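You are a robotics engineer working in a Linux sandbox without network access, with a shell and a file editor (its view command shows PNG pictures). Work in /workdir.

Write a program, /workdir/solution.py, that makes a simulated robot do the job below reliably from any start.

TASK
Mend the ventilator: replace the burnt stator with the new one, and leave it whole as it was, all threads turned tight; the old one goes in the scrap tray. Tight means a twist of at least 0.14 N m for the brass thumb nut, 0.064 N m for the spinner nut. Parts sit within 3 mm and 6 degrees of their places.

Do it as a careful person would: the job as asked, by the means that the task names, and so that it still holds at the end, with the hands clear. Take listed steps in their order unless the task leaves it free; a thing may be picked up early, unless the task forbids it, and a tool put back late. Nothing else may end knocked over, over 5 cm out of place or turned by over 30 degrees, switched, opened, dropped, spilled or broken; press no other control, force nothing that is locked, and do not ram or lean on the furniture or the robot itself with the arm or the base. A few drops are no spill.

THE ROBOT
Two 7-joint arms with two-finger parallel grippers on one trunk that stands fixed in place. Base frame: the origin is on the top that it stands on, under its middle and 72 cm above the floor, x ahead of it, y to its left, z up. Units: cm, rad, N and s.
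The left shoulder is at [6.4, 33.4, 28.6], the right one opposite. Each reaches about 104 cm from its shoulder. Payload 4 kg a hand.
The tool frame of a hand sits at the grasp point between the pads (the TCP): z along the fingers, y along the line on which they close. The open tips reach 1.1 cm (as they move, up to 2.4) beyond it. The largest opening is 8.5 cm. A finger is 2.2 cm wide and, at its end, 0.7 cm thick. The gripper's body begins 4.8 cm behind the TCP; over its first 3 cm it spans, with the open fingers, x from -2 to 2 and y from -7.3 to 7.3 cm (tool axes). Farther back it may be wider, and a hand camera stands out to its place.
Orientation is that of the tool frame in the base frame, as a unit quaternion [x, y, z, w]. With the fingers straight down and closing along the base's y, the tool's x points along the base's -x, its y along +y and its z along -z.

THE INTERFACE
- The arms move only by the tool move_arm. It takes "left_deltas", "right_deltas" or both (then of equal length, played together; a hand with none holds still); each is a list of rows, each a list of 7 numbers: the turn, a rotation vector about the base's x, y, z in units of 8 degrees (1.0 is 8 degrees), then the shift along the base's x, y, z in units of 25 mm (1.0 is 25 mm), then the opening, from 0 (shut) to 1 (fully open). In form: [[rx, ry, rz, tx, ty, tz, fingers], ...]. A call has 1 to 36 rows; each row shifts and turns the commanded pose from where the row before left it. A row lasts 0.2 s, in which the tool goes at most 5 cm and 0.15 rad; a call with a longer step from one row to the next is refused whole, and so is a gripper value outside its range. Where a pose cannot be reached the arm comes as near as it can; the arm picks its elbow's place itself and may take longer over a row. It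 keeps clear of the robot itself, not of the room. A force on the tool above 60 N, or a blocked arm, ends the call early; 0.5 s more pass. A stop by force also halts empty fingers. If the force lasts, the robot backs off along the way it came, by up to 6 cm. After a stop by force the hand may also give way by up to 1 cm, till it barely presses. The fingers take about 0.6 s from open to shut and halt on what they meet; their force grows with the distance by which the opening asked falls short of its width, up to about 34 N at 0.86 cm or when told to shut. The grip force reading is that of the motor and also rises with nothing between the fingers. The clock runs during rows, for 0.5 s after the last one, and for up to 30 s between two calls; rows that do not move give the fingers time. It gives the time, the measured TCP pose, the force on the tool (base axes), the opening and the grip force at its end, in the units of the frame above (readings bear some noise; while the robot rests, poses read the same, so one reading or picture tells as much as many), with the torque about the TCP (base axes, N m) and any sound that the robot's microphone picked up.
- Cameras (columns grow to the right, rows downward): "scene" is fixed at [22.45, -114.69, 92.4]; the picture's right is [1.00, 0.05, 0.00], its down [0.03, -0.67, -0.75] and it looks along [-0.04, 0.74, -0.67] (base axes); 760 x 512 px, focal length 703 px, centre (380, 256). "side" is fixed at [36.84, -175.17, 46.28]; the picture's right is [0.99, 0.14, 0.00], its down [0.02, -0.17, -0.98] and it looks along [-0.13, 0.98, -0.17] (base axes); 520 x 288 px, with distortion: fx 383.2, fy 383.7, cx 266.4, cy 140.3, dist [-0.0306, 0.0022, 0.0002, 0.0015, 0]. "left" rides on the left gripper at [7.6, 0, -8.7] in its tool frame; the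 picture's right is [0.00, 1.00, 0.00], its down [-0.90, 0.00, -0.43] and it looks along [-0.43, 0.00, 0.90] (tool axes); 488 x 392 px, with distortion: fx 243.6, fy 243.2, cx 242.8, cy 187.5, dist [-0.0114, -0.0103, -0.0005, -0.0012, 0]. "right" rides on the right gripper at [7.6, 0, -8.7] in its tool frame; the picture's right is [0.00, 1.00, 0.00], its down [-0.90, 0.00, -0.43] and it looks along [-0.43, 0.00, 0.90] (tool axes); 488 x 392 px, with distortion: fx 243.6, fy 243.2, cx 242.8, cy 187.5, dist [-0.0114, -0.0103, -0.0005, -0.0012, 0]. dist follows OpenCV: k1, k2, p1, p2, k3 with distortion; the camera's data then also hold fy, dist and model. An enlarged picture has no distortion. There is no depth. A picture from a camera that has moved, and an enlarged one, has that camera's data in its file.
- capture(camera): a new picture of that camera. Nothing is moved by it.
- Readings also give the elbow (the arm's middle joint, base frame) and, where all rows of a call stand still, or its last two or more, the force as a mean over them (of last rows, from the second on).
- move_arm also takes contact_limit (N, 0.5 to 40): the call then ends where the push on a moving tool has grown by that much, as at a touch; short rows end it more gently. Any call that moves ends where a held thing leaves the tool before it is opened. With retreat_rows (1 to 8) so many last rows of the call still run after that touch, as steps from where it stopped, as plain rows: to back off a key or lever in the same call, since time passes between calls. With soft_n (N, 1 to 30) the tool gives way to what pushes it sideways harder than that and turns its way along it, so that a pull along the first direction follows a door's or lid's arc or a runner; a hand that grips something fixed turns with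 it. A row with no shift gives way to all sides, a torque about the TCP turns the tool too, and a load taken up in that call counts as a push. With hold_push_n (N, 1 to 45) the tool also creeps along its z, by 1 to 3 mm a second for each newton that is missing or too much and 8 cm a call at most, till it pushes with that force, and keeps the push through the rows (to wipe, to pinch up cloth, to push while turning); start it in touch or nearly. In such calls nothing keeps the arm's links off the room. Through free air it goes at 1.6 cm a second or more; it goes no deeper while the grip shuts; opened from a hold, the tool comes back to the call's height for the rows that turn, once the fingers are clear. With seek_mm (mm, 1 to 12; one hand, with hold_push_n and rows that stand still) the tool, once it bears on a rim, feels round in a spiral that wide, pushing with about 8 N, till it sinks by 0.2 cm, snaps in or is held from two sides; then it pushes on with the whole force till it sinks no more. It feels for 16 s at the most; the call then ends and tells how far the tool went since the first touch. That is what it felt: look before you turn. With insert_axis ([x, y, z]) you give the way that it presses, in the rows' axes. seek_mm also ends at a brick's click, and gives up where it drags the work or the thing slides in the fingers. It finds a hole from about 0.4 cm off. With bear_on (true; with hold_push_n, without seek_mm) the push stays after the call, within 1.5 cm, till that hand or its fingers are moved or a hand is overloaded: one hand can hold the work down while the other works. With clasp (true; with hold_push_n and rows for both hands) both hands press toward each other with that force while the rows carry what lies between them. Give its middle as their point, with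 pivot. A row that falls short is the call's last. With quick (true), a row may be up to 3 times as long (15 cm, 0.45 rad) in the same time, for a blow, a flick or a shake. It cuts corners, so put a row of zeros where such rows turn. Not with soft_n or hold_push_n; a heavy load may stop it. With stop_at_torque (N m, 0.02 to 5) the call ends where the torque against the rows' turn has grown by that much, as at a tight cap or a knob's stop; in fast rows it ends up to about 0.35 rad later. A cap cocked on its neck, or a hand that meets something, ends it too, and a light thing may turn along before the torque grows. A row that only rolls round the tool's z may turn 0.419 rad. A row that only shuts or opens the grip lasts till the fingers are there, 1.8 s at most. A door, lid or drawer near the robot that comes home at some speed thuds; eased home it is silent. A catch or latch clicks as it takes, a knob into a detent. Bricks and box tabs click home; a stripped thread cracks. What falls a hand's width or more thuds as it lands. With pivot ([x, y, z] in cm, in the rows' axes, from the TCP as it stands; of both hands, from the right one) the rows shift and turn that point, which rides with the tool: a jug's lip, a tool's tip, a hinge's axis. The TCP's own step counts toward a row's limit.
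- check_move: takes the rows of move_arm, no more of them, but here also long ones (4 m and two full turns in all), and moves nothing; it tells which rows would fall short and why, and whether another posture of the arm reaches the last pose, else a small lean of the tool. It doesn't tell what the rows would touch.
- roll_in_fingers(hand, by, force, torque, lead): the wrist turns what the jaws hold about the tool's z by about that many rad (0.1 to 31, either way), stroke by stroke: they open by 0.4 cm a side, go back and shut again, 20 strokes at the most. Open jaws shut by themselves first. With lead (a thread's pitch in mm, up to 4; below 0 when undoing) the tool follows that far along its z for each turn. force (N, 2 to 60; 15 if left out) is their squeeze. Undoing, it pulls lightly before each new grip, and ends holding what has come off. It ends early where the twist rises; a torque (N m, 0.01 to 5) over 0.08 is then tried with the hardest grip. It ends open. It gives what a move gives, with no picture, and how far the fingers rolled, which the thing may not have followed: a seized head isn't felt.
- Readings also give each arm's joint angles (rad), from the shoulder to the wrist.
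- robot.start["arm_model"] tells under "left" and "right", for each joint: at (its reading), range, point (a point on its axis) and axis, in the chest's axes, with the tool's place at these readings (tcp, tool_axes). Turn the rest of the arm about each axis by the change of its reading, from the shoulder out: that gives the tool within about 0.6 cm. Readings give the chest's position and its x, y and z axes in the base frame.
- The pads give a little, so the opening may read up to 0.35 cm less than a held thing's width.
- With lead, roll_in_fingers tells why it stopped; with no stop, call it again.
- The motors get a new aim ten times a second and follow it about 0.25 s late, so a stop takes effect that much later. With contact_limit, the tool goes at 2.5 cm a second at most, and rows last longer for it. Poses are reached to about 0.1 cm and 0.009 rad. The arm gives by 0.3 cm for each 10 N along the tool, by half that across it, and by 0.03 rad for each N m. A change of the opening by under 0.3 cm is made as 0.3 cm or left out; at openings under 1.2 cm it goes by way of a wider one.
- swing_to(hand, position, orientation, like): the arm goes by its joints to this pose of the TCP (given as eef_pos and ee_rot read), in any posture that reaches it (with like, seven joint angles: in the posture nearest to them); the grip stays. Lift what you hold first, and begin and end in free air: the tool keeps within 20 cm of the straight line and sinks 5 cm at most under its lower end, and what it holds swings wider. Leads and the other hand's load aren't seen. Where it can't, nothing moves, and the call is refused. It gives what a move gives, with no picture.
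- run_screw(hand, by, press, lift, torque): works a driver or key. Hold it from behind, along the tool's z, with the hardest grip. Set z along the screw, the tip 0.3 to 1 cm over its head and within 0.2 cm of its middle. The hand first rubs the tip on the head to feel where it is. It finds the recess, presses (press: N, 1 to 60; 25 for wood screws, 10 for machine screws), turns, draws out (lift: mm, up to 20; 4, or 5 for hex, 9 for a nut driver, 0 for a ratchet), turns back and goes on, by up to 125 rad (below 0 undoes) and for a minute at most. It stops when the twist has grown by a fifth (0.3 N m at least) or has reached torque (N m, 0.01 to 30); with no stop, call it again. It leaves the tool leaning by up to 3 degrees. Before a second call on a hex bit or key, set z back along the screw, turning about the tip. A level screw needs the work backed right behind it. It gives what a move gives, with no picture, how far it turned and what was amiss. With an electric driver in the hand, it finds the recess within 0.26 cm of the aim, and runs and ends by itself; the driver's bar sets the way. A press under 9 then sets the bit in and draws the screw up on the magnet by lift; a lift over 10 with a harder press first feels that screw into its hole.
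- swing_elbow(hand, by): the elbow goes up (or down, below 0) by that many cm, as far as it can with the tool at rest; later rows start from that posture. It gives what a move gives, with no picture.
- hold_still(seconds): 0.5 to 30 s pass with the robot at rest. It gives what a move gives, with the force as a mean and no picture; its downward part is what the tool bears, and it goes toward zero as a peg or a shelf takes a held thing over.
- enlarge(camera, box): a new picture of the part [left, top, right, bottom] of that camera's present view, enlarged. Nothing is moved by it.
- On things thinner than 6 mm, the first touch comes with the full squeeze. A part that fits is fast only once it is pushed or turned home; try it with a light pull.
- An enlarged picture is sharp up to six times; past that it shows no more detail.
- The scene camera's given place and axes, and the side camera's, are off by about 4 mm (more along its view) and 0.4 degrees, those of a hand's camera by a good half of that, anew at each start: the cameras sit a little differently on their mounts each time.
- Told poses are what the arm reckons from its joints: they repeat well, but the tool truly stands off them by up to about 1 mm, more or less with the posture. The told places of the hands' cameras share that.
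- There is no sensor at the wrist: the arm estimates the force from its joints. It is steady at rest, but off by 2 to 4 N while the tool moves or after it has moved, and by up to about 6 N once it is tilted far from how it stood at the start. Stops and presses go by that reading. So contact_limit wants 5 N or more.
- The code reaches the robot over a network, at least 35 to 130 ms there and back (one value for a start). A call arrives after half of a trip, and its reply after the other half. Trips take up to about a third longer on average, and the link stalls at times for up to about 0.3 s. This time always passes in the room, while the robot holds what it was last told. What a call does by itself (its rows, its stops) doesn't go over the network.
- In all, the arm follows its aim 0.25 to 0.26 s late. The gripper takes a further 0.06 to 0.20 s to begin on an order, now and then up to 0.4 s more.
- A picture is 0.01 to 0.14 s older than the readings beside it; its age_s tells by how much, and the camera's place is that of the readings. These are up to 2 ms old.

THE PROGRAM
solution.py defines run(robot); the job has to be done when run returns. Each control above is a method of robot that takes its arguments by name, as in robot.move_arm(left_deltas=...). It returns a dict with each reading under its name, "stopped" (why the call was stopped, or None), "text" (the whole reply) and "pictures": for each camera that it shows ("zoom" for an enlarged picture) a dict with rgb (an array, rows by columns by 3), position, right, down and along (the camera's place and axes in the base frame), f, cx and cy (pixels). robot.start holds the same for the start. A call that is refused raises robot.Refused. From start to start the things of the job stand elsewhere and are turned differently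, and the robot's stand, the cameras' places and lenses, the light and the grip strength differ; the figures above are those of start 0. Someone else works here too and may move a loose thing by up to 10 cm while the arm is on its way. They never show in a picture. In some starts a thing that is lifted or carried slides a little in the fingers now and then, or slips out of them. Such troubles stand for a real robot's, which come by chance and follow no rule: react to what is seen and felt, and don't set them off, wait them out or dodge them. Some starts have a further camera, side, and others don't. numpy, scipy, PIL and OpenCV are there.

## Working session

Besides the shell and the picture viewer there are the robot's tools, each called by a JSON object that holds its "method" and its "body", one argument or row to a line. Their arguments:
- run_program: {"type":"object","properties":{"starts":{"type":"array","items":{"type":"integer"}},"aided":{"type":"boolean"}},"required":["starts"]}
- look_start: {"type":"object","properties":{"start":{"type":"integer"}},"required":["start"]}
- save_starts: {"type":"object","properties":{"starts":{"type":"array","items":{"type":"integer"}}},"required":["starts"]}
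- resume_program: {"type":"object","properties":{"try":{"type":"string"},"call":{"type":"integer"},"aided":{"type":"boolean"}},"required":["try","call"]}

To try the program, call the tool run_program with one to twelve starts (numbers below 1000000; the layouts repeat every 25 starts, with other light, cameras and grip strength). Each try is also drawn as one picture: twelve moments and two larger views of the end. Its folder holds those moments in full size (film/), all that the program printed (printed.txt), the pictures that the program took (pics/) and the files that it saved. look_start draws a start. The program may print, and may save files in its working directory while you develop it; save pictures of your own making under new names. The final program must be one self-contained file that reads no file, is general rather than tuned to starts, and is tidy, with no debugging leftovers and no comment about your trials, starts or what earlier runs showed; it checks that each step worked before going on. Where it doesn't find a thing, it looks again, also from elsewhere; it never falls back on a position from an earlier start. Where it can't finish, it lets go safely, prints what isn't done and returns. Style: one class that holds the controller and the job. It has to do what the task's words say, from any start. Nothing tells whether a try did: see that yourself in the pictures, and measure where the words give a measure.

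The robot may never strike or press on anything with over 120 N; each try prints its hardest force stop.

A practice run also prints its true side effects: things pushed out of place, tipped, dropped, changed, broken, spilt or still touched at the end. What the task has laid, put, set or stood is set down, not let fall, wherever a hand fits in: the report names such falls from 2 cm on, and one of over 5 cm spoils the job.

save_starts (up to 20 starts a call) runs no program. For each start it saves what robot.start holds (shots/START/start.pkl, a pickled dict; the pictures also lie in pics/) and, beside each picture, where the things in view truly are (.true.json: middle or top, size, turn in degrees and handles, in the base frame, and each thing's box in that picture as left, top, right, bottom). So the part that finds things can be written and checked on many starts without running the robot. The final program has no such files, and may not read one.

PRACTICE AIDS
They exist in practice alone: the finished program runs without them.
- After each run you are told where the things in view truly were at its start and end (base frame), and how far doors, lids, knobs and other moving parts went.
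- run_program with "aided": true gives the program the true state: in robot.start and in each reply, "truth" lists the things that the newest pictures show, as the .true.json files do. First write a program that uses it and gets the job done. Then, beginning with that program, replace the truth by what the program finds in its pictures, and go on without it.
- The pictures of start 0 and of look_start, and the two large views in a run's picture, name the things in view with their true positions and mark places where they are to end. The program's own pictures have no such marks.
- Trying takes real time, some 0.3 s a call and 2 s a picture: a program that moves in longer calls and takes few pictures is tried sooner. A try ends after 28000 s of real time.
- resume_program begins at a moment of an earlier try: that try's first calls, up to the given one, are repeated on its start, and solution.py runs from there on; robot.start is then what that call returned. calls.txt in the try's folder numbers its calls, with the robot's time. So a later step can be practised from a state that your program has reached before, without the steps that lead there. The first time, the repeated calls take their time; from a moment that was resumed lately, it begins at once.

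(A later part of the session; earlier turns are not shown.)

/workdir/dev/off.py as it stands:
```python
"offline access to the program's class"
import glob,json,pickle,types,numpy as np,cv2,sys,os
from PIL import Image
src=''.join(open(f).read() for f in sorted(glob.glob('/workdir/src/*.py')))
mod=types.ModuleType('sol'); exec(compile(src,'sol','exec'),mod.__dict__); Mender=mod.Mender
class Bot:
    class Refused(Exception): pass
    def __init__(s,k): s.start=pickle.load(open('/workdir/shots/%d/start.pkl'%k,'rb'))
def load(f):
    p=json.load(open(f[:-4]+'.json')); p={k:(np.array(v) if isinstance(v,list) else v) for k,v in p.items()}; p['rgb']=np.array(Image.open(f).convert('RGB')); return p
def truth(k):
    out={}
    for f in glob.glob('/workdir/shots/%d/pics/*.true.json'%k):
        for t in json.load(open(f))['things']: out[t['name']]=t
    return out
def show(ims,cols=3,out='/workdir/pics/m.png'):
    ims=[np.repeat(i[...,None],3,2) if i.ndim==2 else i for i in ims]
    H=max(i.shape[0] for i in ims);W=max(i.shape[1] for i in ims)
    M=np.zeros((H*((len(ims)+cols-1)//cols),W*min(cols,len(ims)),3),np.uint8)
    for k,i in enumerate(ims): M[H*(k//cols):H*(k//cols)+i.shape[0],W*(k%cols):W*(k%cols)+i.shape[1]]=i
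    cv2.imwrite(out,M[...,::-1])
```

```bash
cd /workdir; cat src/65_fallen.py src/70_job.py
```

```text
    # ------------------------------------------------------------------ fallen parts

    def examine(self, name, point):
        """Look closely at a point from several sides and book a lost part that lies there. Returns whether it does."""
        part, looks = self.part(name), self.looks(name)
        hand, poses = self.vantage(point, 15.0 + part.radius, 4)
        views = [self.zoom(hand, point, max(looks.field, 0.8 * part.radius) + 0.5) for _ in self.tour(hand, poses)]
        shares = [self.share(view, name, (point - looks.level * self.UP, np.eye(3))) for view in views]
        views = [view for view, share in zip(views, shares) if share > max(0.1, 0.5 * max(shares))]
        if len(views) < 2:
            return False
        pose, agreement = self.fit_freely(views, self.kind(name), point)
        others = [self.middle(other, self.things[other]) for other in set(self.seats) & set(self.things) - set(self.lost)]
        if agreement < max(looks.sure + 0.02, 0.36) or np.linalg.norm(others - self.middle(name, pose), axis=1).min() < 1.6:
            return False
        if self.tilt(pose) < 25.0:
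            square = part.period in (90, 180)
            turn = self.spin(self.yaw(pose)) if square else self.seats[name][1]
            place = self.middle(name, pose) - self.UP * part.height / 2
            upright, as_upright = self.fit(views, self.kind(name), (place, turn), (0.5, 0.5, 0.9, 6 * square))
            if as_upright > 0.92 * agreement:
                pose = upright
                if name == "impeller":
                    pose = pose[0], self.spin(self.blade_yaw(views, pose[0], self.yaw(self.things[name])))
        self.things[name] = pose
        if self.tilt(pose) < 0.1 and self.stands_well(name):
            self.lost.remove(name)
        return True

    def stands_well(self, name):
        """Whether an upright part is home on its seat or stands free on the bench; if so, its height is put right."""
        place, seat = self.things[name][0], self.seats[name][0]
        seated = np.linalg.norm((place - seat)[:2]) < 0.6
        height = np.clip(place[2], seat[2], self.entry(name)[2]) if seated else self.support(place)
        if abs(place[2] - height) > 0.55:
            return False
        place[2] = height
        if seated:
            self.built.add(name)
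            self.fast |= {name} & {"spinner", *self.STUDS}
        return seated or name == "burnt stator" and self.in_tray(name) or height == 0.0 and self.graspable(name)

    def rescues(self, name):
        """Grips for a part that lies anyhow, the best first, each with the lean that then rights it most and the tilt left."""
        pose, yaws, found = self.things[name], np.arange(0, 360, 6.0), []
        middle = self.middle(name, pose)
        floor = max(self.support(middle), middle[2] - self.depth(name, self.tilt(pose))) + 0.12
        for (level, width, sides, slant), lean in product(self.HOLDS[self.kind(name)], range(-60, 46, 15)):
            turns, slope = self.tool(yaws, lean), abs(np.sin(np.radians(lean)))
            lines = np.array([self.heading(side) for side in sides] or [self.UP]) @ pose[1].T
            askew = np.degrees(np.arccos(np.minimum(np.abs(turns[:, :, 1] @ lines.T).max(1), 1.0)))
            axis = pose[1][:, 2] @ turns
            righting = np.degrees(np.arctan2(-axis[:, 0], -axis[:, 2])) if sides else np.zeros(len(yaws))
            final = np.clip(righting, -50.0, 45.0)
            left = np.abs(righting - final) if sides else np.full(len(yaws), 90.0)
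            beyond = 0.45 - 1.1 * np.abs(np.sin(np.radians(righting))) * (slant < 90)
            tips = pose[0] + level * pose[1][:, 2] + beyond[:, None] * turns[:, :, 2]
            # A pad that would touch the floor is slid up along its edge, and then raised.
            lack = np.maximum(floor + 1.1 * slope - tips[:, 2], 0)[:, None]
            slide = np.minimum(lack / slope, 0.8) if lean else 0.0
            places = (tips + slide * np.sign(turns[:, 2:, 0]) * turns[:, :, 0] + (lack - slide * slope) * self.UP
                      - self.tip(width) * turns[:, :, 2])
            cost = left / 12 + askew / 3 + abs(lean) / 40 + np.abs(final) / 60 + 3.0 * (not sides)
            index = np.flatnonzero((askew < 16.0) & (np.abs(righting) <= slant))
            for hand in self.HANDS:
                grips, gap = (places[index], turns[index]), self.opening(width)
                ease = np.minimum(self.ease(hand, *grips, gap, {name}, margin=-0.6), self.ease(hand, *self.backed(grips), gap))
                found += [SimpleNamespace(rating=rating - cost[i], hand=hand, pose=(places[i], turns[i]), yaw=yaws[i],
                                          width=width, lean=final[i], left=left[i])
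                          for i, rating in zip(index, ease) if np.isfinite(rating)]
        return sorted(found, key=lambda grip: -grip.rating)

    def plan_rescue(self, name):
        """The best grip for a part that lies anyhow, with the part's pose in the righted hand and a landing; or None."""
        tried = set()
        for grip in self.rescues(name):
            if (grip.hand, round(grip.lean / 20)) in tried:
                continue
            tried.add((grip.hand, round(grip.lean / 20)))
            righted = self.compose((np.zeros(3), self.tool(0.0, grip.lean)), self.compose(self.invert(grip.pose), self.things[name]))

            def onward(places, yaws, toward=self.bearing(righted[1][:, 2])):
                return np.any([self.grip_ease(name, hand, lean, places, yaws + toward + 180.0 * (lean < 0)) > -2.5
                               for hand in self.HANDS for lean in (45, -45)], axis=0)

            if landing := self.landing(name, grip.hand, grip.lean, grip.yaw, onward if grip.left > 25.0 else None):
                return grip, righted, landing
        return None

    def stand_up(self, name, grip, righted, landing):
        """Take a part from where it lies, turn it upright as far as the hand can, and set it on a free place."""
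        hand, arm, lean = grip.hand, self.arm[grip.hand], np.radians(grip.lean)
        self.rest(self.other(hand))
        self.travel(hand, self.backed(grip.pose), self.opening(grip.width))
        if not (self.close_in(hand, grip.pose, 0.6) and self.pinch(hand, grip.width, 0.4)):
            arm.barred.append(grip.pose)
            return
        pose, foot = self.things.pop(name), self.middle(name, righted)
        foot[2] = min(foot[2] - self.depth(name, grip.left), -self.tip(grip.width) * np.cos(lean) - 1.1 * abs(np.sin(lean)))
        arm.held = SimpleNamespace(name=name, width=grip.width, lean=grip.lean, twist=0.0,
                                   pose=self.compose((np.zeros(3), self.tool(0.0, grip.lean).T), (foot, np.eye(3))))
        middle, rise = self.middle(name, pose), 5.0
        if np.linalg.norm((middle - self.things["base"][0])[:2]) < 3.0 + self.part(name).radius:
            rise = max(rise, min(self.CLEAR - middle[2] + self.depth(name, self.tilt(pose)), 13.0))
        if self.shift(hand, rise * self.UP, stride=0.4, contact_limit=25):
            self.put_aside(hand, landing)
        else:
            arm.barred.append(grip.pose)
            self.glide(hand, grip.pose, stride=0.4, contact_limit=9)
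            self.let_go(hand, 0.0)

    def regain(self, name):
        """Find a lost part and, unless it stands well, stand it on the bench; a part that is in the way is moved first."""
        self.free_blades()
        covered = name == "spinner" and "impeller" in self.built
        if not covered:
            self.search(name)
        elif not self.look_round(name, self.things[name][0] * [1, 1, 0]):
            return self.park("impeller")
        if name not in self.lost:
            return None
        if plan := self.plan_rescue(name):
            return self.stand_up(name, *plan)
        loose = {"new stator", *self.STACK} - self.built - {name} | ({"impeller"} if covered else set())
        room = {other: np.linalg.norm((self.things[other][0] - self.things[name][0])[:2]) - self.part(other).radius for other in loose}
        if min(room.values(), default=np.inf) > 7.0:
            raise RuntimeError("no hand can get at the %s" % name)
        return self.park(min(room, key=room.get))

    # ------------------------------------------------------------------ threads

    def stroke(self, name):
        """The widest and easiest stroke with which the worker can turn a nut: its middle yaw, lean and rolls."""
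        yaws, rated = self.yaw(self.seats[name]) + np.arange(0, 360, 6.0), []
        for lean in (0, 3, -3, 6, -6):
            middles = self.grip_ease(name, self.worker, lean, self.things[name][0], yaws, True)
            for (yaw, ease), half in product(zip(yaws, middles), range(int(self.THREADS[self.kind(name)].sweep / 2), 23, -6)):
                if np.isfinite(ease) and (name == "spinner" or abs(self.wrap(yaw - yaws[0], 180)) + half < 49):
                    rolls = np.linspace(-half, half, 1 + int(np.ceil(half / 12)))
                    rated.append((ease + half / 8 - abs(lean) / 4, SimpleNamespace(name=name, yaw=yaw, lean=lean, rolls=rolls)))
        for _, stroke in sorted(rated, key=lambda item: -item[0]):
            poses = self.on_nut(stroke, stroke.rolls)
            wrist = self.postures(self.worker, *poses)[0][:, 6]
            ease = self.ease(self.worker, *poses, self.part(name).width + 0.8, self.motor())
            if np.isfinite(ease).all() and np.abs(wrist).max() < 2.85 and np.ptp(wrist) < 3.0:
                return stroke
        raise RuntimeError("no hand can turn the %s" % name)

    def on_nut(self, stroke, roll=0.0):
        """The tool pose on a nut at a point of a stroke; an array of rolls gives arrays."""
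        place, turn = self.grip_pose(stroke.name, self.things[stroke.name][0], stroke.yaw, stroke.lean)
        return place + np.zeros(np.shape(roll) + (3,)), turn @ self.spin(-roll)

    def bar_blades(self, stroke):
        """Put the helper's shut fingers between two blades, so that the rotor cannot turn. Returns whether they are there."""
        fan, hand = self.things["base"][0], self.helper
        turning = self.postures(self.worker, *self.on_nut(stroke, stroke.rolls))[0]
        rival = self.spheres(self.worker, turning, self.opening(self.part("spinner").width))
        poses = []
        for gap, skew, lean in product((0, 120, 240), (0, -15, 15, -30, 30), (50, 40, 60)):
            side = self.yaw(self.things["impeller"]) + self.BLADE_GAP + gap
            turn = self.tool(side + skew, lean)
            poses.append((fan + 7.2 * self.heading(side) + 10.3 * self.UP - self.tip(0) * turn[:, 2], turn, abs(skew) / 60))
        places, turns, skews = map(np.array, zip(*poses))
        ease = self.ease(hand, places, turns, 0.0, self.motor(), rival) - skews
        if not np.isfinite(ease).any():
            raise RuntimeError("no hand can hold the impeller")
        pose = places[np.argmax(ease)], turns[np.argmax(ease)]
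        try:
            self.travel(hand, (pose[0] + 4.0 * self.UP - 4.0 * pose[1][:, 2], pose[1]), 0.0)
        except self.Blocked:
            self.arm[hand].barred.append(pose)
            return False
        if self.glide(hand, pose, stride=0.5, contact_limit=9):
            return True
        self.free_blades()
        return False

    def free_blades(self):
        """Take the helper's fingers out from between the blades, if they are there."""
        arm = self.arm[self.helper]
        if arm.gap == 0.0:
            self.shift(self.helper, 4.0 * self.UP - 4.0 * arm.aim[1][:, 2], stride=1.0)
            self.rest(self.helper)

    def start_turning(self, name):
        """Set the worker's open fingers round a nut on its thread. Returns the stroke, or None if they did not get there."""
        stroke = self.stroke(name)
        if self.reach_for(name, self.worker, stroke.lean, stroke.yaw):
            if name != "spinner" or self.bar_blades(stroke):
                return stroke
            self.glide(self.worker, self.backed(self.on_nut(stroke)), stride=1.5)
        return None

    def stop_turning(self, stroke):
        """Take the hands off a nut."""
        self.free_blades()
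        self.glide(self.worker, self.on_nut(stroke), gap=self.part(stroke.name).width + 0.8)
        self.glide(self.worker, self.backed(self.on_nut(stroke)), stride=1.5)

    def engaged(self, name):
        """By how many turns a nut is on its thread."""
        return (self.entry(name)[2] - self.things[name][0][2]) / self.THREADS[self.kind(name)].pitch

    def wind(self, stroke, turns, squeeze):
        """Turn a nut stroke by stroke, following its thread; turns above zero undo it. Returns False if the hand is stopped."""
        name, rolls = stroke.name, stroke.rolls * np.sign(turns)
        width, place = self.part(name).width, self.things[name][0]
        self.glide(self.worker, self.on_nut(stroke, rolls[0]), gap=width + 0.7)
        for _ in range(int(np.ceil(abs(turns) * 360 / (np.ptp(stroke.rolls) - 3.0)))):
            steps = [(*self.on_nut(stroke, roll), width - squeeze) for roll in rolls]
            steps.append((*steps[-1][:2], width + 0.7))
            rise = self.THREADS[self.kind(name)].pitch * (rolls[-1] - rolls[0]) / 360
            place[2] = np.clip(place[2] + rise, self.seats[name][0][2], self.entry(name)[2])
            if not self.play(self.worker, steps + [(*self.on_nut(stroke, roll), width + 0.7) for roll in rolls[-2::-1]]):
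                self.grip(self.worker, width + 0.7)
                return False
        return True

    def comes_off(self, stroke):
        """Try a nut with a light pull and leave it where it was."""
        hand, width = self.worker, self.part(stroke.name).width
        self.glide(hand, self.on_nut(stroke), gap=width + 0.7)
        self.grip(hand, width - 1.0)
        free = self.shift(hand, 0.6 * self.UP, stride=0.1, contact_limit=6)
        missing = self.now[hand + "_finger_gap"] < width - 0.6
        if not missing:
            self.glide(hand, self.on_nut(stroke), stride=0.2)
        self.grip(hand, width + 0.7)
        return free or missing

    def undo(self, name):
        """Unscrew a nut until it yields to a light pull."""
        if stroke := self.start_turning(name):
            for extra in (0.3, 0.7, 1.5, 3.0):
                if not self.wind(stroke, self.engaged(name) + extra, 0.6):
                    break
                if self.comes_off(stroke):
                    self.fast.discard(name)
                    break
            self.stop_turning(stroke)

    def tighten(self, stroke):
        """Turn a nut until the twist has risen. Returns whether it is tight."""
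        hand, name = self.worker, stroke.name
        for _ in range(14):
            self.glide(hand, self.on_nut(stroke, stroke.rolls[-1] - 3.0), gap=self.part(name).width + 0.7)
            self.now = self.robot.roll_in_fingers(hand=hand, by=float(np.radians(min(86.0, np.ptp(stroke.rolls) - 6.0))),
                                                  force=15.0, torque=self.THREADS[self.kind(name)].twist)
            self.arm[hand].aim, self.arm[hand].gap = self.pose(hand), self.now[hand + "_finger_gap"]
            if "torque asked for" in (self.now["stopped"] or ""):
                self.things[name][0][2] = self.seats[name][0][2]
                return not self.comes_off(stroke)
        return False

    def centre_impeller(self, stroke):
        """Tightening leaves the shaft at one end of its play in the hub: turn it to the middle, and both to where they stood."""
        hand, width, roll = self.worker, self.part("spinner").width, stroke.rolls[0]

        def blades():
            sector = self.hand_yaw(hand) + np.array([-60.0, 60.0])
            return self.blade_yaw([self.snap(hand)], self.seats["impeller"][0], self.blades_at_first, sector)

        def turn(by):
            end = np.clip(roll + by, stroke.rolls[0], min(stroke.rolls[0] + 56.0, stroke.rolls[-1]))
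            self.glide(hand, self.on_nut(stroke, end))
            return end

        self.glide(hand, self.on_nut(stroke, roll), gap=width + 0.7)
        self.grip(hand, width - 0.6)
        centred = blades() - roll - self.KEY_PLAY
        for _ in range(5):
            missing = self.wrap(blades() - roll - centred, 120)
            if missing < 1.5:
                break
            roll = turn(missing)
        roll = turn(-10.0)
        self.free_blades()
        self.glide(hand, self.on_nut(stroke, max(roll + self.blades_at_first - blades(), stroke.rolls[0] - 12.0)))
        self.grip(hand, width + 0.7)

    def screw_on(self, name):
        """Run a nut down its thread and tighten it; one that does not get tight is taken off for a new start."""
        if stroke := self.start_turning(name):
            self.fast.add(name)
            turns = self.THREADS[self.kind(name)].turns - (0.5 if name == "spinner" else 0.0)
            wound = self.wind(stroke, min(self.engaged(name) - turns, 0.0), 0.4)
            if wound and self.tighten(stroke):
                self.tight.add(name)
                if name == "spinner":
                    self.centre_impeller(stroke)
            self.stop_turning(stroke)
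            if wound and name not in self.tight:
                self.undo(name)
                if name in self.built - self.fast:
                    self.park(name)

    # ------------------------------------------------------------------ the job

    def park(self, name, onward=None):
        """Take a part off the motor, or from where it stands, and stand it on a free place."""
        self.things.pop("room for the " + name, None)
        if name not in self.built and (name in self.lost or not self.graspable(name)):
            self.lose(name)
            return
        grip, landing = self.plan_parking(name, onward)
        if self.take(name, *grip):
            self.put_aside(grip[0], landing)

    def in_tray(self, name):
        return np.abs(self.compose(self.invert(self.things["tray"]), self.things[name])[0]).max() < 2.8

    def scrap(self, name):
        """Stand a part in the tray."""
        self.search("tray")
        place, turn = self.things["tray"]
        plan = self.plan_carry(name, (place + self.UP * self.TRAY_FLOOR, turn), self.ways(name, name in self.built), False)
        if plan is None:
            self.scrapped = self.in_tray(name)
            if not self.scrapped:
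                self.park(name)
        elif self.take(name, *plan[0]):
            hand, (goal, yaw) = plan[0][0], plan[1]
            self.travel(hand, self.carrying(hand, goal + 4.5 * self.UP, yaw))
            view = self.snap(hand)
            there = self.tray_as_booked(view) or self.sight(view, "tray") and np.linalg.norm(self.things["tray"][0] - place) < 1.0
            self.scrapped = there and self.set_down(hand, goal, yaw) and self.in_tray(name) and name not in self.lost

    def install(self, name):
        """Fetch a part from the bench and seat it on the motor."""
        plan = self.plan_carry(name, self.seats[name], self.ways(name), True)
        if plan is None:
            self.park(name, self.onward(name))
            return
        (hand, lean, yaw), (place, end_yaw) = plan
        self.rest(self.other(hand))
        self.travel(hand, self.backed(self.grip_pose(name, place, end_yaw, lean)), self.opening(self.part(name).width))
        self.inspect_seat(hand, name)
        if self.take(name, hand, lean, yaw):
            missing = self.yaw(self.seats[name]) - end_yaw + self.arm[hand].held.twist
            self.insert(hand, end_yaw + self.wrap(missing, self.part(name).period))

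    def next_step(self):
        """The step that is due, as a method and its argument; None when the job is done."""
        for hand, arm in self.arm.items():
            if arm.held:
                return self.put_aside, hand
        if self.lost:
            return self.regain, self.lost[-1]
        for name in reversed(self.STACK):
            if name in self.built and "burnt stator" in self.built:
                return self.undo if name in self.fast else self.park, name
        if not self.scrapped:
            return self.scrap, "burnt stator"
        for name in ("new stator", *self.STACK):
            if name not in self.built:
                return self.install, name
            if self.kind(name) in self.THREADS and name not in self.tight:
                return self.screw_on, name
        return None

    def unbar(self):
        """Forget which poses the arms have failed to reach. Returns whether there were any."""
        barred = any(arm.barred for arm in self.arm.values())
        for arm in self.arm.values():
            arm.barred.clear()
        return barred

    def withdraw(self):
        """Take the empty hands out to their sides."""
        self.free_blades()
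        for hand in sorted(self.HANDS, key=lambda hand: self.arm[hand].aim[0][2], reverse=True):
            if not self.arm[hand].held:
                self.rest(hand)

    def attempt(self, step, argument):
        """Take a step; where only poses that failed before are left for it, the arms start afresh from their sides."""
        try:
            step(argument)
        except RuntimeError:
            if not self.unbar():
                raise
            self.withdraw()

    def mend(self):
        """The whole job; a step that has not worked is due again."""
        self.survey()
        for name in ("impeller", "shell"):
            self.things["room for the " + name] = self.plan_parking(name)[1][0], np.eye(3)
        visits = Counter()
        while step := self.next_step():
            stage = frozenset(self.built), len(self.fast), len(self.tight), self.scrapped
            if not visits[stage]:
                self.unbar()
            visits[stage] += 1
            if visits[stage] > 20:
                raise RuntimeError("the step %s (%s) fails again and again" % (step[0].__name__, step[1]))
            with suppress(self.Slipped, self.Blocked):
                self.attempt(*step)
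        self.withdraw()

    def give_up(self, reason):
        """Set down what is held, take the hands away and say what is left to do."""
        for hand, arm in self.arm.items():
            try:
                if arm.held:
                    self.put_aside(hand)
                if arm.aim[0][2] < 24.0:
                    self.grip(hand, min(self.FULL_GAP, self.now[hand + "_finger_gap"] + 1.0))
                    self.shift(hand, 8.0 * self.UP, stride=1.0, contact_limit=15)
                self.rest(hand)
            except (RuntimeError, self.Blocked, self.Slipped, self.robot.Refused):
                print("The %s hand could not be taken clear." % hand)
        print("The ventilator is not mended: %s." % reason)


def run(robot):
    mender = Mender(robot)
    try:
        mender.mend()
    except (RuntimeError, Mender.Blocked, Mender.Slipped, robot.Refused) as trouble:
        mender.give_up(trouble)
```

```bash
cd /workdir/dev; cat mk.sh; cat slip.py | head -80; ls; ls ../runs | tail -20; cat ds.py | head -60
```

```text
cd /workdir; (cat src/*.py dev/tap.py dev/aid.py; for f in "$@"; do cat dev/$f.py; done; echo; echo "def run(robot): practise(JOB,robot)") > solution.py; python3 -m pyflakes solution.py 2>/dev/null; python3 -c "import ast;ast.parse(open('/workdir/solution.py').read())"

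class Slippery(Checked):
    "lets parts go at a random moment of a carry, to practise the recovery"
    due=None; chance=0.4; most=1; span=(0.5,7.0)
    def __init__(s,r):
        super().__init__(r); s.rng=np.random.default_rng(int(r.start['pictures']['scene']['rgb'].sum())); s.count={}; s.phase=0
    def take(s,name,*a):
        s.due='arm' if s.count.get((name,s.phase),0)<s.most and s.rng.random()<s.chance else None
        return super().take(name,*a)
    def install(s,name): s.phase=1; return super().install(name)
    def play(s,h,steps,**o):
        held=s.arm[h].held
        if not held or s.due is None or o: return super().play(h,steps,**o)
        if s.due=='arm': s.due=s.robot.t+s.rng.uniform(*s.span)
        k=max(0,int((s.due-s.robot.t)/0.2))
        if k>=len(steps) or k>32: return super().play(h,steps,**o)
        s.due=None; key=(held.name,s.phase); s.count[key]=s.count.get(key,0)+1; gap=steps[0][2]; w=held.width
        steps=steps[:k]+[(p,t,w+1.0) for p,t,g in (steps[k:]+[steps[-1]]*2)[:3]]
        at=s.compose(steps[k][:2],held.pose)[0]
        s.robot.say('FORCED',held.name,'at',at.round(1).tolist(),'speed %.0f'%(np.linalg.norm(steps[k+1][0]-steps[k][0])*5))
        s.now=s.robot.move_arm(**s.rows(h,steps)); s.arm[h].aim=steps[-1][:2]
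        super().play(h,[(*s.arm[h].aim,gap)]); s.robot.say('   caught again'); return False
JOB=Slippery
aid.py
aid2.py
allfake.sh
b1.py
b2.py
base.py
ch.py
d.py
drops.py
ds.py
e1.py
e2.py
e3.py
e4.py
e5.py
ed1.py
ed2.py
exp.py
fake.py
kin.py
lg.sh
lint.py
mk.sh
mont.py
off.py
ortho.py
plot.py
reg.py
slip.py
sph.py
src_bak1
src_bak2
src_bak3
src_bak4
sub.py
t1.py
t10.py
t11.py
t12.py
t13.py
t14.py
t15.py
t16.py
t17.py
t18.py
t19.py
t2.py
t20.py
t21.py
t22.py
t23.py
t24.py
t25.py
t26.py
t27.py
t28.py
t3.py
t4.py
t5.py
t6.py
t7.py
t8.py
t9.py
tap.py
tv.py
023_start33
023_start44
024_start35
024_start36
024_start37
024_start49
025_start53
025_start55
025_start60
025_start62
026_start53
026_start55
027_start56
027_start57
027_start59
027_start61
027_start64
027_start66
027_start69
027_start71
"the recorded pictures"
import pickle,cv2,numpy as np,glob
from off import *
_c={}
def recs(run):
    run=run if isinstance(run,str) else '021_start%d'%run
    if run not in _c:
        R=pickle.load(open(f'/workdir/runs/{run}/records.pkl','rb'))
        for i,r in enumerate(R): r['picture']['rgb']=cv2.imdecode(r['picture']['rgb'],1); r['i']=i; r['run']=run
        _c[run]=R
    return _c[run]
def lab(im,t,w=None):
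    im=np.ascontiguousarray(im).copy()
    if w: im=cv2.resize(im,(w,int(im.shape[0]*w/im.shape[1])),interpolation=cv2.INTER_AREA)
    cv2.putText(im,t,(3,12),0,0.42,(255,0,255),1); return im
def sheet(run,idx,cols=5,w=380):
    R=recs(run); show([lab(R[i]['picture']['rgb'],'%d %s %s'%(i,R[i]['fn'],R[i]['name']),w) for i in idx],cols)
```

View /workdir/start0/pics/000_scene.png

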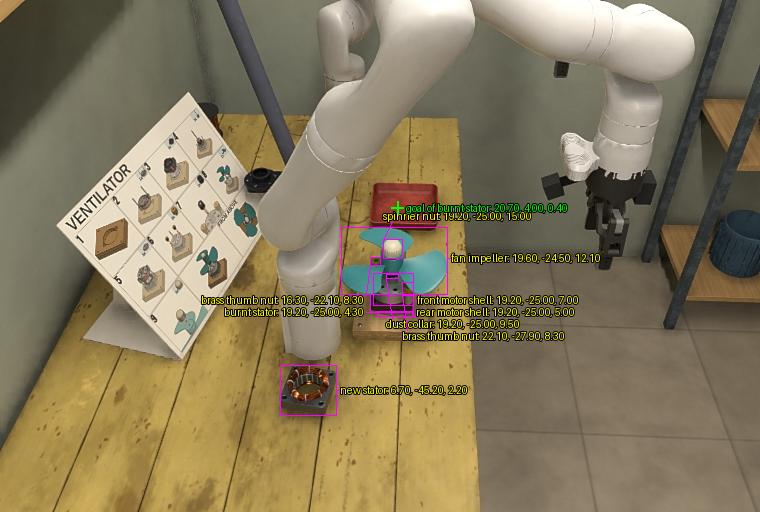

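```bash
cd /workdir/dev; cat tap.py | head -90; cat aid.py | head -80; grep -n "stop" ../runs/027_start71/log.txt | grep -v "None" | tail -12 | cut -c1-330
```

```text
# ---------------------------------------------------------------- practice only
import pickle, traceback, time
NAMES={'spinner':'spinner nut','impeller':'fan impeller','collar':'dust collar','nut':'brass thumb nut','shell':'front motor shell','tray':'scrap tray','rotor':'cage rotor','rear':'rear motor shell'}
class Tap:
    def __init__(s,robot):
        s.r=robot; s.start=robot.start; s.Refused=robot.Refused; s.n=0; s.f=open('log.txt','w'); s.truth=s.start.get('truth',[]); s.known={}; s.note(s.truth); s.t=0
    def note(s,truth):
        for n in {t['name'] for t in truth}: s.known[n]=[t for t in truth if t['name']==n]
    def say(s,*a):
        print('[%d %.0fs]'%(s.n,s.t),*a); print('#',*a,file=s.f,flush=True)
    def __getattr__(s,fn):
        def call(**k):
            s.n+=1
            try: r=getattr(s.r,fn)(**k)
            except s.Refused as e:
                s.say('REFUSED',fn,str(e)[:200]); raise
            if 'truth' in r: s.truth=r['truth']; s.note(s.truth)
            s.t=r.get('time',s.t)
            h=k.get('hand') or ('left' if 'left_deltas' in k else 'right' if 'right_deltas' in k else None)
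            opts={a:(len(b) if 'deltas' in a else b) for a,b in k.items() if a not in('like','orientation')}
            extra=[l[:220] for l in r['text'].split('\n') if l and not l.startswith(('left_','right_','chest','time','every row','head pan')) and 'joints allow' not in l]
            line='%d %.1f %s %s'%(s.n,s.t,fn,opts)
            if h and h+'_eef_pos' in r:
                R=Rotation.from_quat(r[h+'_ee_rot']).as_matrix()
                line+=' p%s yaw%.0f F%s T%s gap%.2f q%s'%(r[h+'_eef_pos'],Mender.yaw((0,R))+180,r[h+'_force'],r[h+'_wrist_torque'],r[h+'_finger_gap'],np.round(r[h+'_joint angles'],2).tolist())
            print(line,extra or '',file=s.f,flush=True)
            if fn in('move_arm','swing_to','hold_still') and any(('as was asked' not in e and 'mean' not in e and 'elbow' not in e) for e in extra): s.say('   !',fn,extra)
            return r
        return call
def brief(t): return '%s %s y%.0f t%s'%(t['name'][:9],t.get('centre',t.get('top')),t['yaw'],t.get('tilt'))
class Watched(Mender):
    records=[]
    def keep(s,fn,name,view,**more):
        if view is None: return
        pic=dict(view.picture); pic['rgb']=cv2.imencode('.jpg',pic['rgb'],[cv2.IMWRITE_JPEG_QUALITY,96,cv2.IMWRITE_JPEG_SAMPLING_FACTOR,cv2.IMWRITE_JPEG_SAMPLING_FACTOR_444])[1]
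        h=view.hand; held=s.arm[h].held
        s.records.append(dict(fn=fn,name=name,hand=h,picture=pic,mount=s.arm[h].mount.copy(),tint=s.arm[h].tint.copy(),tool=s.pose(h),gap=s.now[h+'_finger_gap'],call=s.robot.n,truth=s.robot.truth,
            things={n:(p.copy(),t.copy()) for n,(p,t) in s.things.items()},seats={n:(p.copy(),t.copy()) for n,(p,t) in s.seats.items()},built=set(s.built),held=held and dict(vars(held)),**more))
    def snap(s,h):
        v=super().snap(h); s.keep('snap',None,v); return v
    def true_pose(s,name,near=None,fresh=False):
        key=NAMES.get(s.kind(name),name); ts=[t for t in s.robot.truth if t['name']==key] if fresh else s.robot.known.get(key,[])
        out=[]
        for t in ts:
            yaw=t['yaw']-90; k=s.kind(name)
            if k=='tray':
                c=np.array(t.get('centre',t.get('top')),float); c[2]=0; out.append((c,s.spin(s.wrap(yaw,90)),t)); continue
            c=np.array(t['centre'],float); c[2]=t['foot_top_z'][0]
            if k=='impeller': c=c-s.spin(yaw)@[0.42,0.5,0]
            out.append((c,s.spin(yaw),t))
        if near is not None: out.sort(key=lambda o:np.linalg.norm(o[0]-near))
        return out[0] if out else None
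def traced(cls,*names):
    for n in names:
        def wrapper(s,*a,_f=getattr(cls,n),_n=n,**k):
            def fmt(x): return np.round(x,2).tolist() if isinstance(x,(np.ndarray,float)) else tuple(map(fmt,x)) if isinstance(x,tuple) else (x.name,round(x.yaw),x.lean,round(np.ptp(x.rolls))) if isinstance(x,SimpleNamespace) else x
            s.robot.say(_n,*map(fmt,a)); r=_f(s,*a,**k)
            if r is False: s.robot.say('   ',_n,'-> False')
            return r
        setattr(cls,n,wrapper)
traced(Watched,'take','set_down','insert','wind','tighten','comes_off','search','regain','examine','undo','screw_on','install','park','scrap','put_aside','lose','bar_blades','unwind','swing','withdraw')
def practise(cls,robot,job='mend'):
    tap=Tap(robot); m=cls(tap)
    try: getattr(m,job)(); tap.say('DONE')
    except Exception as e:
        tap.say('FAILED',repr(e)); print(traceback.format_exc()[-1800:])
    finally:
        pickle.dump(m.records,open('records.pkl','wb')); pickle.dump(dict(bare=m.bare,columns=m.columns,things=m.things,bounds=m.bounds,front=m.front,seats=m.seats,built=m.built),open('chart.pkl','wb'))
class Checked(Watched):
    "the real program; the truth is only compared and logged"
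    ctx=None; last=None
    def zoom(s,h,middle,radius):
        v=super().zoom(h,middle,radius); s.keep(s.ctx[0],s.ctx[1],v,guess=s.ctx[2]); return v
    def fit(s,*a):
        r=super().fit(*a); s.last=round(float(r[1]),2); return r
    def versus(s,name,pose):
        t=s.true_pose(name,pose[0],True)
        if not t: return 'no truth'
        per={'stator':90,'shell':180,'impeller':360,'tray':90}.get(s.kind(name))
        return 'err %s %s tilt %s'%((pose[0]-t[0]).round(2).tolist(),round(s.wrap(s.yaw(pose)-s.yaw(t),per),1) if per else '',t[2].get('tilt'))
    def inspect(s,h,name,pose=None):
        guess=pose or s.things[name]; s.ctx=('inspect',name,guess); r=super().inspect(h,name,pose); p=s.things[name] if r else guess
        s.robot.say('   inspect' if pose is None else '   try',name,r,s.last,p[0].round(2).tolist(),s.versus(name,p),'built' if name in s.built else '','rec',len(s.records)-1); return r
    def inspect_held(s,h):
        held=s.arm[h].held; p0=s.compose(s.pose(h),held.pose); s.ctx=('held',held.name,p0); r=super().inspect_held(h); p=s.compose(s.pose(h),held.pose)
        s.robot.say('   held',held.name,r,s.last,'moved',(p[0]-p0[0]).round(2).tolist(),'tilt %.1f'%np.degrees(np.arccos(min(1,p[1][2,2]))),s.versus(held.name,p),'rec',len(s.records)-1); return r
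    def inspect_seat(s,h,name):
        s.ctx=('seat',name,s.seats[name]); super().inspect_seat(h,name); t=s.true_pose('rear',None,True); off=s.STUDS.get(name,np.zeros(3))
        s.robot.say('   seat',name,s.last,t and ('err',(s.seats[name][0]-t[0]-t[1]@off)[:2].round(2).tolist()),round(s.yaw(s.seats[name]),1),[brief(t) for t in s.robot.truth if 'rear' in t['name'] or 'rotor' in t['name']])
    def survey(s):
        super().survey()
        s.robot.say('survey',s.worker,'front',s.front,'bounds',s.bounds,{h:(a.mount.round(2).tolist(),a.tint.round(2).tolist()) for h,a in s.arm.items()},'columns',len(s.columns))
        for n in ('burnt stator','impeller','new stator','tray'):
            t=s.true_pose(n,s.things[n][0]); s.robot.say('   ',n,s.things[n][0].round(2).tolist(),round(s.yaw(s.things[n]),1),t and (t[0].round(2).tolist(),round(s.yaw(t),1)))
    def regain(s,name):
        s.robot.capture(camera='scene'); s.robot.say('LOST',name,[brief(t) for t in s.robot.truth if t['name']==NAMES.get(s.kind(name),name)]); return super().regain(name)
    def guesses(s,views,name,heights):
        r=super().guesses(views,name,heights)
        if len(views)>1: s.robot.say('   guesses',name,np.round(r,1).tolist(),'recs to',len(s.records)-1)
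        return r
    def fit_freely(s,*a):
        t0=time.process_time(); r=super().fit_freely(*a); s.robot.say('      free fit',len(a[0]),'views',s.middle(a[1],r[0]).round(2).tolist(),'tilt %.0f toward %.0f a %.2f'%(s.tilt(r[0]),s.bearing(r[0][1][:,2]),r[1]),'cpu %.0f'%(time.process_time()-t0)); s.last=None; return r
    def examine(s,name,point):
        s.ctx=('fallen',name,(point,np.eye(3))); r=super().examine(name,point); p=s.things[name]
        s.robot.say('   examined',name,r,r and (s.middle(name,p).round(2).tolist(),round(s.tilt(p)),s.last),'lost' if name in s.lost else 'built' if name in s.built else 'stands','TRUE',[brief(t) for t in s.robot.known.get(NAMES.get(s.kind(name),name),[])],'rec',len(s.records)-1); return r
    def stand_up(s,name,g,righted,landing):
        s.robot.say('stand_up',name,g.hand,'yaw',g.yaw,'lean %.0f -> %.0f left %.0f'%(np.degrees(np.arctan2(-g.pose[1][2,0]*-1,-g.pose[1][2,2]))*-1,g.lean,g.left),'width',g.width,'rating %.1f'%g.rating,'to',landing[0].round(1).tolist(),landing[1]); return super().stand_up(name,g,righted,landing)
    def pinch(s,h,w,*a):
        r=super().pinch(h,w,*a)
        if not r: s.robot.say('   pinch failed')
        return r
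    def close_in(s,*a):
        r=super().close_in(*a)
        if not r: s.robot.say('   close_in failed')
        return r
    def travel(s,h,goal,gap=None):
        try: return super().travel(h,goal,gap)
        except s.Blocked: s.robot.say('   BLOCKED',h,goal[0].round(1).tolist(),round(s.yaw(goal)+180)); raise
    def centre_impeller(s,stroke):
        super().centre_impeller(stroke); s.robot.capture(camera='scene'); s.robot.say('centred; first',round(s.blades_at_first),[brief(t) for t in s.robot.truth if t['name'] in('fan impeller','cage rotor')])
    def mend(s):
        super().mend(); s.robot.capture(camera='scene'); s.robot.say([brief(t) for t in s.robot.truth])
JOB=Checked
2752:#    ! move_arm ['hardest press of base, trunk or arm so far: 68 N', 'stops so far: 4']
2753:2215 3017.4 swing_elbow {'hand': 'left', 'by': 25.0} p[17.09, 18.1, 25.32] yaw-60 F[2.3, 1.5, -1.8] T[-0.22, 0.66, -0.06] gap8.48 q[0.21, -0.4, -0.34, 2.33, -0.28, 1.09, 0.64] ['left hand out of reach, approached as far as the arm can: row 1', 'hardest press of base, trunk or arm so far: 68 N', 'stops so far: 4']
2755:2217 3021.2 move_arm {'left_deltas': 12} p[-5.02, 15.71, 26.08] yaw220 F[1.7, 2.7, -3.0] T[-0.37, 0.32, 0.07] gap8.48 q[0.86, -0.45, -0.52, 2.32, -0.53, 1.22, 1.29] ['hardest press of base, trunk or arm so far: 68 N', 'stops so far: 4']
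2756:#    ! move_arm ['hardest press of base, trunk or arm so far: 68 N', 'stops so far: 4']
2757:2218 3023.2 swing_elbow {'hand': 'left', 'by': 25.0} p[-5.02, 15.69, 26.07] yaw220 F[0.4, 0.8, -2.6] T[-0.15, 0.27, 0.08] gap8.48 q[1.46, -0.37, -0.2, 2.32, -0.37, 1.07, 0.95] ['left hand out of reach, approached as far as the arm can: row 1', 'hardest press of base, trunk or arm so far: 68 N', 'stops so far: 4']
2759:2220 3026.5 move_arm {'left_deltas': 12} p[-17.47, 36.26, 27.65] yaw140 F[1.7, 1.0, -3.0] T[-0.04, 0.55, 0.32] gap8.48 q[2.04, -0.4, -0.43, 2.32, -0.65, 1.19, 1.64] ['hardest press of base, trunk or arm so far: 68 N', 'stops so far: 4']
2760:#    ! move_arm ['hardest press of base, trunk or arm so far: 68 N', 'stops so far: 4']
2761:2221 3027.8 swing_elbow {'hand': 'left', 'by': 25.0} p[-17.47, 36.23, 27.63] yaw140 F[1.3, 1.1, -3.0] T[-0.01, 0.54, 0.27] gap8.48 q[2.31, -0.37, -0.28, 2.32, -0.58, 1.11, 1.51] ['left hand out of reach, approached as far as the arm can: row 1', 'hardest press of base, trunk or arm so far: 68 N', 'stops so far: 4']
2762:2222 3028.9 hold_still {'seconds': 0.5} ['hardest press of base, trunk or arm so far: 68 N', 'stops so far: 4']
2763:#    ! hold_still ['hardest press of base, trunk or arm so far: 68 N', 'stops so far: 4']
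2765:2224 3030.1 hold_still {'seconds': 0.5} ['hardest press of base, trunk or arm so far: 68 N', 'stops so far: 4']
2766:#    ! hold_still ['hardest press of base, trunk or arm so far: 68 N', 'stops so far: 4']
```

```bash
cd /workdir/dev; cat fake.py; cat allfake.sh; cat off.py
```

```text
"kinematic stand-in for checking plans and logic offline"
import sys,time,traceback
sys.path.insert(0,'/workdir/dev')
from off import *
from scipy.spatial.transform import Rotation
class Fake(Bot):
    def bind(s,m):
        s.m=m; s.t=0; s.calls=0; s.st={h:dict(q=m.joints(h),pose=m.pose(h),gap=8.5) for h in m.HANDS}; s.tight=set(); s.low=9; s.swings=0; s.short=0; s.elbows=0
    def reply(s,stopped=None,text=''):
        s.calls+=1; r=dict(stopped=stopped,text=text,time=s.t)
        for h,a in s.st.items():
            r[h+'_eef_pos']=a['pose'][0].copy(); r[h+'_ee_rot']=Rotation.from_matrix(a['pose'][1]).as_quat(); r[h+'_joint angles']=a['q']; r[h+'_finger_gap']=a['gap']; r[h+'_force']=[0,0,0]; r[h+'_wrist_torque']=[0,0,0]
        return r
    def between(s,h):
        m=s.m; a=m.arm[h]
        if a.held: return a.held.name
        p=s.st[h]['pose'][0]
        for n,(pl,t) in m.things.items():
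            if m.kind(n) in m.PARTS and 'room' not in n and np.linalg.norm((p-pl)[:2])<(2.5 if 'stator' in n else 1.7) and 0.3<p[2]-pl[2]-m.part(n).floor<3 and (n not in m.built or m.kind(n)=='nut' or not any(m.things[o][0][2]>pl[2] for o in m.built)): return n
    def move_arm(s,left_deltas=None,right_deltas=None,contact_limit=None,**k):
        m=s.m; h='left' if left_deltas else 'right'; a=s.st[h]; rows=left_deltas or right_deltas; assert len(rows)<=36
        s.t+=0.6
        for r in rows:
            r=np.array(r); tw=np.radians(r[:3]*8); sh=r[3:6]*2.5
            p,R=a['pose']; roll=np.linalg.norm(np.cross(tw,R[:,2]))<1e-3
            assert np.linalg.norm(sh)<=5 and np.linalg.norm(tw)<=(0.419 if roll else 0.15),(r,)
            new=(p+sh,Rotation.from_rotvec(tw).as_matrix()@R); s.t+=0.2
            q,ok=m.solve(h,new[0][None],new[1][None],a['q'][None])
            if not ok[0]: print('   OUT OF REACH',h,new[0].round(1)); return s.reply(None,'out of reach')
            n=s.between(h); held=m.arm[h].held
            if contact_limit and held:
                pl=m.compose(new,held.pose)[0]; floor=0.0
                if np.linalg.norm((pl-m.seats[n][0])[:2])<0.5: floor=m.entry(n)[2]
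                elif np.linalg.norm((pl-m.things['tray'][0])[:2])<3: floor=0.4
                if pl[2]<floor and sh[2]<0:
                    a['pose']=(new[0]+[0,0,floor-pl[2]],new[1]); a['q']=q[0]; return s.reply('force changed')
            if contact_limit and not held and n in s.tight and sh[2]>0 and a['gap']<m.part(n).width+0.1: return s.reply('force changed')
            a['pose'],a['q']=new,q[0]; g=r[6]*8.5
            if n and g<m.part(n).width and a['gap']>=m.part(n).width-0.1: g=m.part(n).width-0.05
            a['gap']=g
        return s.reply()
    def check_move(s,left_deltas=None,right_deltas=None):
        h='left' if left_deltas else 'right'; a=s.st[h]; rows=left_deltas or right_deltas; assert len(rows)<=36
        q=a['q']; pose=a['pose']; s.calls+=1
        for r in rows:
            r=np.array(r); end=(pose[0]+r[3:6]*2.5,Rotation.from_rotvec(np.radians(r[:3]*8)).as_matrix()@pose[1])
            for p,R in s.m.between(pose,end):
                (q,),(ok,)=s.m.solve(h,p[None],R[None],q[None])
                if not ok: s.short+=1; return dict(text='would fall short')
            pose=end
        return dict(text='every row is in reach')
    def hold_still(s,seconds): s.t+=seconds; return s.reply()
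    def roll_in_fingers(s,hand,**k): s.tight.add(s.between(hand)); s.t+=12; return s.reply('the twist rose to the torque asked for')
    def swing_elbow(s,hand,by):
        a=s.st[hand]; q=a['q'].copy(); s.elbows+=1
        def el(q): return s.m.chain(hand,q[None])[2][0,3,2]
        for f in range(80):
            pl,tu,po,ax=s.m.chain(hand,q[None]); J=np.concatenate([np.cross(ax,pl[:,None]-po),30*ax],2)[0]
            nv=np.linalg.svd(J.T)[2][-1]; best=q
            for sg in (1,-1):
                qq,ok=s.m.solve(hand,a['pose'][0][None],a['pose'][1][None],(q+sg*0.05*nv)[None])
                if ok[0] and el(qq[0])>el(best)+0.01: best=qq[0]
            if best is q: break
            q=best
        a['q']=q; s.t+=3; return s.reply()
    def swing_to(s,hand,position,orientation,like):
        s.st[hand].update(q=np.array(like),pose=(np.array(position),Rotation.from_quat(orientation).as_matrix())); s.t+=5; s.swings+=1; return s.reply()
class Dry(Mender):
    verbose=False
    def snap(s,h): return types.SimpleNamespace(picture=None,hand=h)
    def view(s,*a): return types.SimpleNamespace(picture=None,hand=a[1])
    def tints(s,v): return np.zeros((3,2,2))
    def bench_mask(s,v): return np.zeros((2,2))
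    def calibrate(s,h,v): print('  calib views',h,len(v),end=';'); return 99
    def fan(s): return np.array(s.T['burnt stator']['centre'])*[1,1,0]
    def blobs(s,v,n,height=0): return [(1,s.fan().tolist())]
    def fit(s,views,shape,pose,*a): return pose,0.9
    def blade_yaw(s,v,p,near,*a): return near
    def tray_as_booked(s,v): return True
    def sight(s,v,n):
        if n=='tray': s.things[n]=(s.fan()+[1.5,29,0],np.eye(3))
        elif n not in s.things: t=s.T[n]; s.things[n]=(np.array(t['centre'])*[1,1,0],s.spin(t['yaw']))
        return True
    def chart(s,v):
        c=s.things['base'][0]; X,Y=s.cells[...,0],s.cells[...,1]; s.columns=np.zeros((0,4)); s.bounds=np.array([max(-85,c[1]-65)-25,min(85,c[1]+65)+25]); s.front=c[0]+14
        s.bare=(X<c[0]+14)&((X>-9)|(np.abs(Y-c[1])>24))&(np.abs(Y-c[1])<65)&(s.distances(s.cells.reshape(-1,3)).reshape(X.shape)>1)
        s.columns=np.array([(x,y,1.8,h) for x,h in((-11,6),(-14,14),(-18,25)) for y in np.arange(c[1]-22,c[1]+22,2.5)])
    def inspect(s,h,n,pose=None): return True
    def inspect_held(s,h): return True
    def inspect_seat(s,h,n): return True
    def travel(s,h,goal,gap=None):
        try: return super().travel(h,goal,gap)
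        except s.Blocked:
            s.takes.append('BLK8')
            if s.verbose:
                w=s.now[h+'_finger_gap'] if s.arm[h].held or gap is None else gap
                q,ok=s.postures(h,goal[0][None],goal[1][None])
                print('\n  NOWAY',h,s.arm[h].aim[0].round(1),round(s.hand_yaw(h)),'->',goal[0].round(1),round(s.yaw(goal)+180),s.joints(h).round(2),q.round(2),ok)
                if ok[0]: print(s.clearance(h,s.waypoints(h,goal),w).round(1))
                (c,r),(l,t)=s.body(h,q,w); rb=np.vstack([s.MAST,s.spheres(s.other(h))]); co=s.obstacles()
                print('\n    goal: cols',s.above(c,r,co),'robot',s.apart(c,r,rb),'links',s.apart(l,t,rb),'mast',s.apart(l,t,s.MAST),'other q',s.joints(s.other(h)).round(2))
                if s.arm[h].held: print('     load',s.above(*s.load(h,q),co),s.apart(*s.load(h,q),rb))
            raise
    def stroke(s,n):
        k=super().stroke(n)
        if k.lean or np.ptp(k.rolls)<90: s.takes.append('8stroke(%d,%d,%d)'%(k.yaw,k.lean,np.ptp(k.rolls)))
        return k
    def take(s,n,h,lean,yaw):
        if s.verbose: print('\n  take',n,h,lean,round(yaw),s.things[n][0].round(1),end='')
        s.takes.append('%s:%s%s'%(n[:3]+n[-2:],h[0],lean or '')); return super().take(n,h,lean,yaw)
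if __name__=='__main__':
    Dry.verbose='-v' in sys.argv
    for k in [int(a) for a in sys.argv[1:] if a!='-v']:
        t0=time.time(); b=Fake(k); m=Dry(b); b.bind(m); m.T=truth(k); m.takes=[]
        print(k,m.T['burnt stator']['centre'][:2],m.T.get('new stator',{}).get('centre'),end='')
        try: m.mend(); res='ok'
        except Exception as e:
            res='FAIL '+repr(e)
            if not isinstance(e,(RuntimeError,m.Blocked)) or Dry.verbose: traceback.print_exc()
        print(' ->',res,'t',round(b.t),'calls',b.calls,'swings',b.swings,'short',b.short,'elbows',b.elbows,'cpu',round(time.time()-t0),'takes',len(m.takes),' '.join(t for t in m.takes if 'or:' in t or '8' in t),flush=True)
cd /workdir; (OMP_NUM_THREADS=1 python3 dev/fake.py $(seq 0 12) > /tmp/a.txt 2>&1 & OMP_NUM_THREADS=1 python3 dev/fake.py $(seq 13 24) > /tmp/b.txt 2>&1; wait); cat /tmp/a.txt /tmp/b.txt | sed 's/  calib views//g' | cut -c1-230
"offline access to the program's class"
import glob,json,pickle,types,numpy as np,cv2,sys,os
from PIL import Image
src=''.join(open(f).read() for f in sorted(glob.glob('/workdir/src/*.py')))
mod=types.ModuleType('sol'); exec(compile(src,'sol','exec'),mod.__dict__); Mender=mod.Mender
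class Bot:
    class Refused(Exception): pass
    def __init__(s,k): s.start=pickle.load(open('/workdir/shots/%d/start.pkl'%k,'rb'))
def load(f):
    p=json.load(open(f[:-4]+'.json')); p={k:(np.array(v) if isinstance(v,list) else v) for k,v in p.items()}; p['rgb']=np.array(Image.open(f).convert('RGB')); return p
def truth(k):
    out={}
    for f in glob.glob('/workdir/shots/%d/pics/*.true.json'%k):
        for t in json.load(open(f))['things']: out[t['name']]=t
    return out
def show(ims,cols=3,out='/workdir/pics/m.png'):
    ims=[np.repeat(i[...,None],3,2) if i.ndim==2 else i for i in ims]
    H=max(i.shape[0] for i in ims);W=max(i.shape[1] for i in ims)
    M=np.zeros((H*((len(ims)+cols-1)//cols),W*min(cols,len(ims)),3),np.uint8)
    for k,i in enumerate(ims): M[H*(k//cols):H*(k//cols)+i.shape[0],W*(k%cols):W*(k%cols)+i.shape[1]]=i
    cv2.imwrite(out,M[...,::-1])
```

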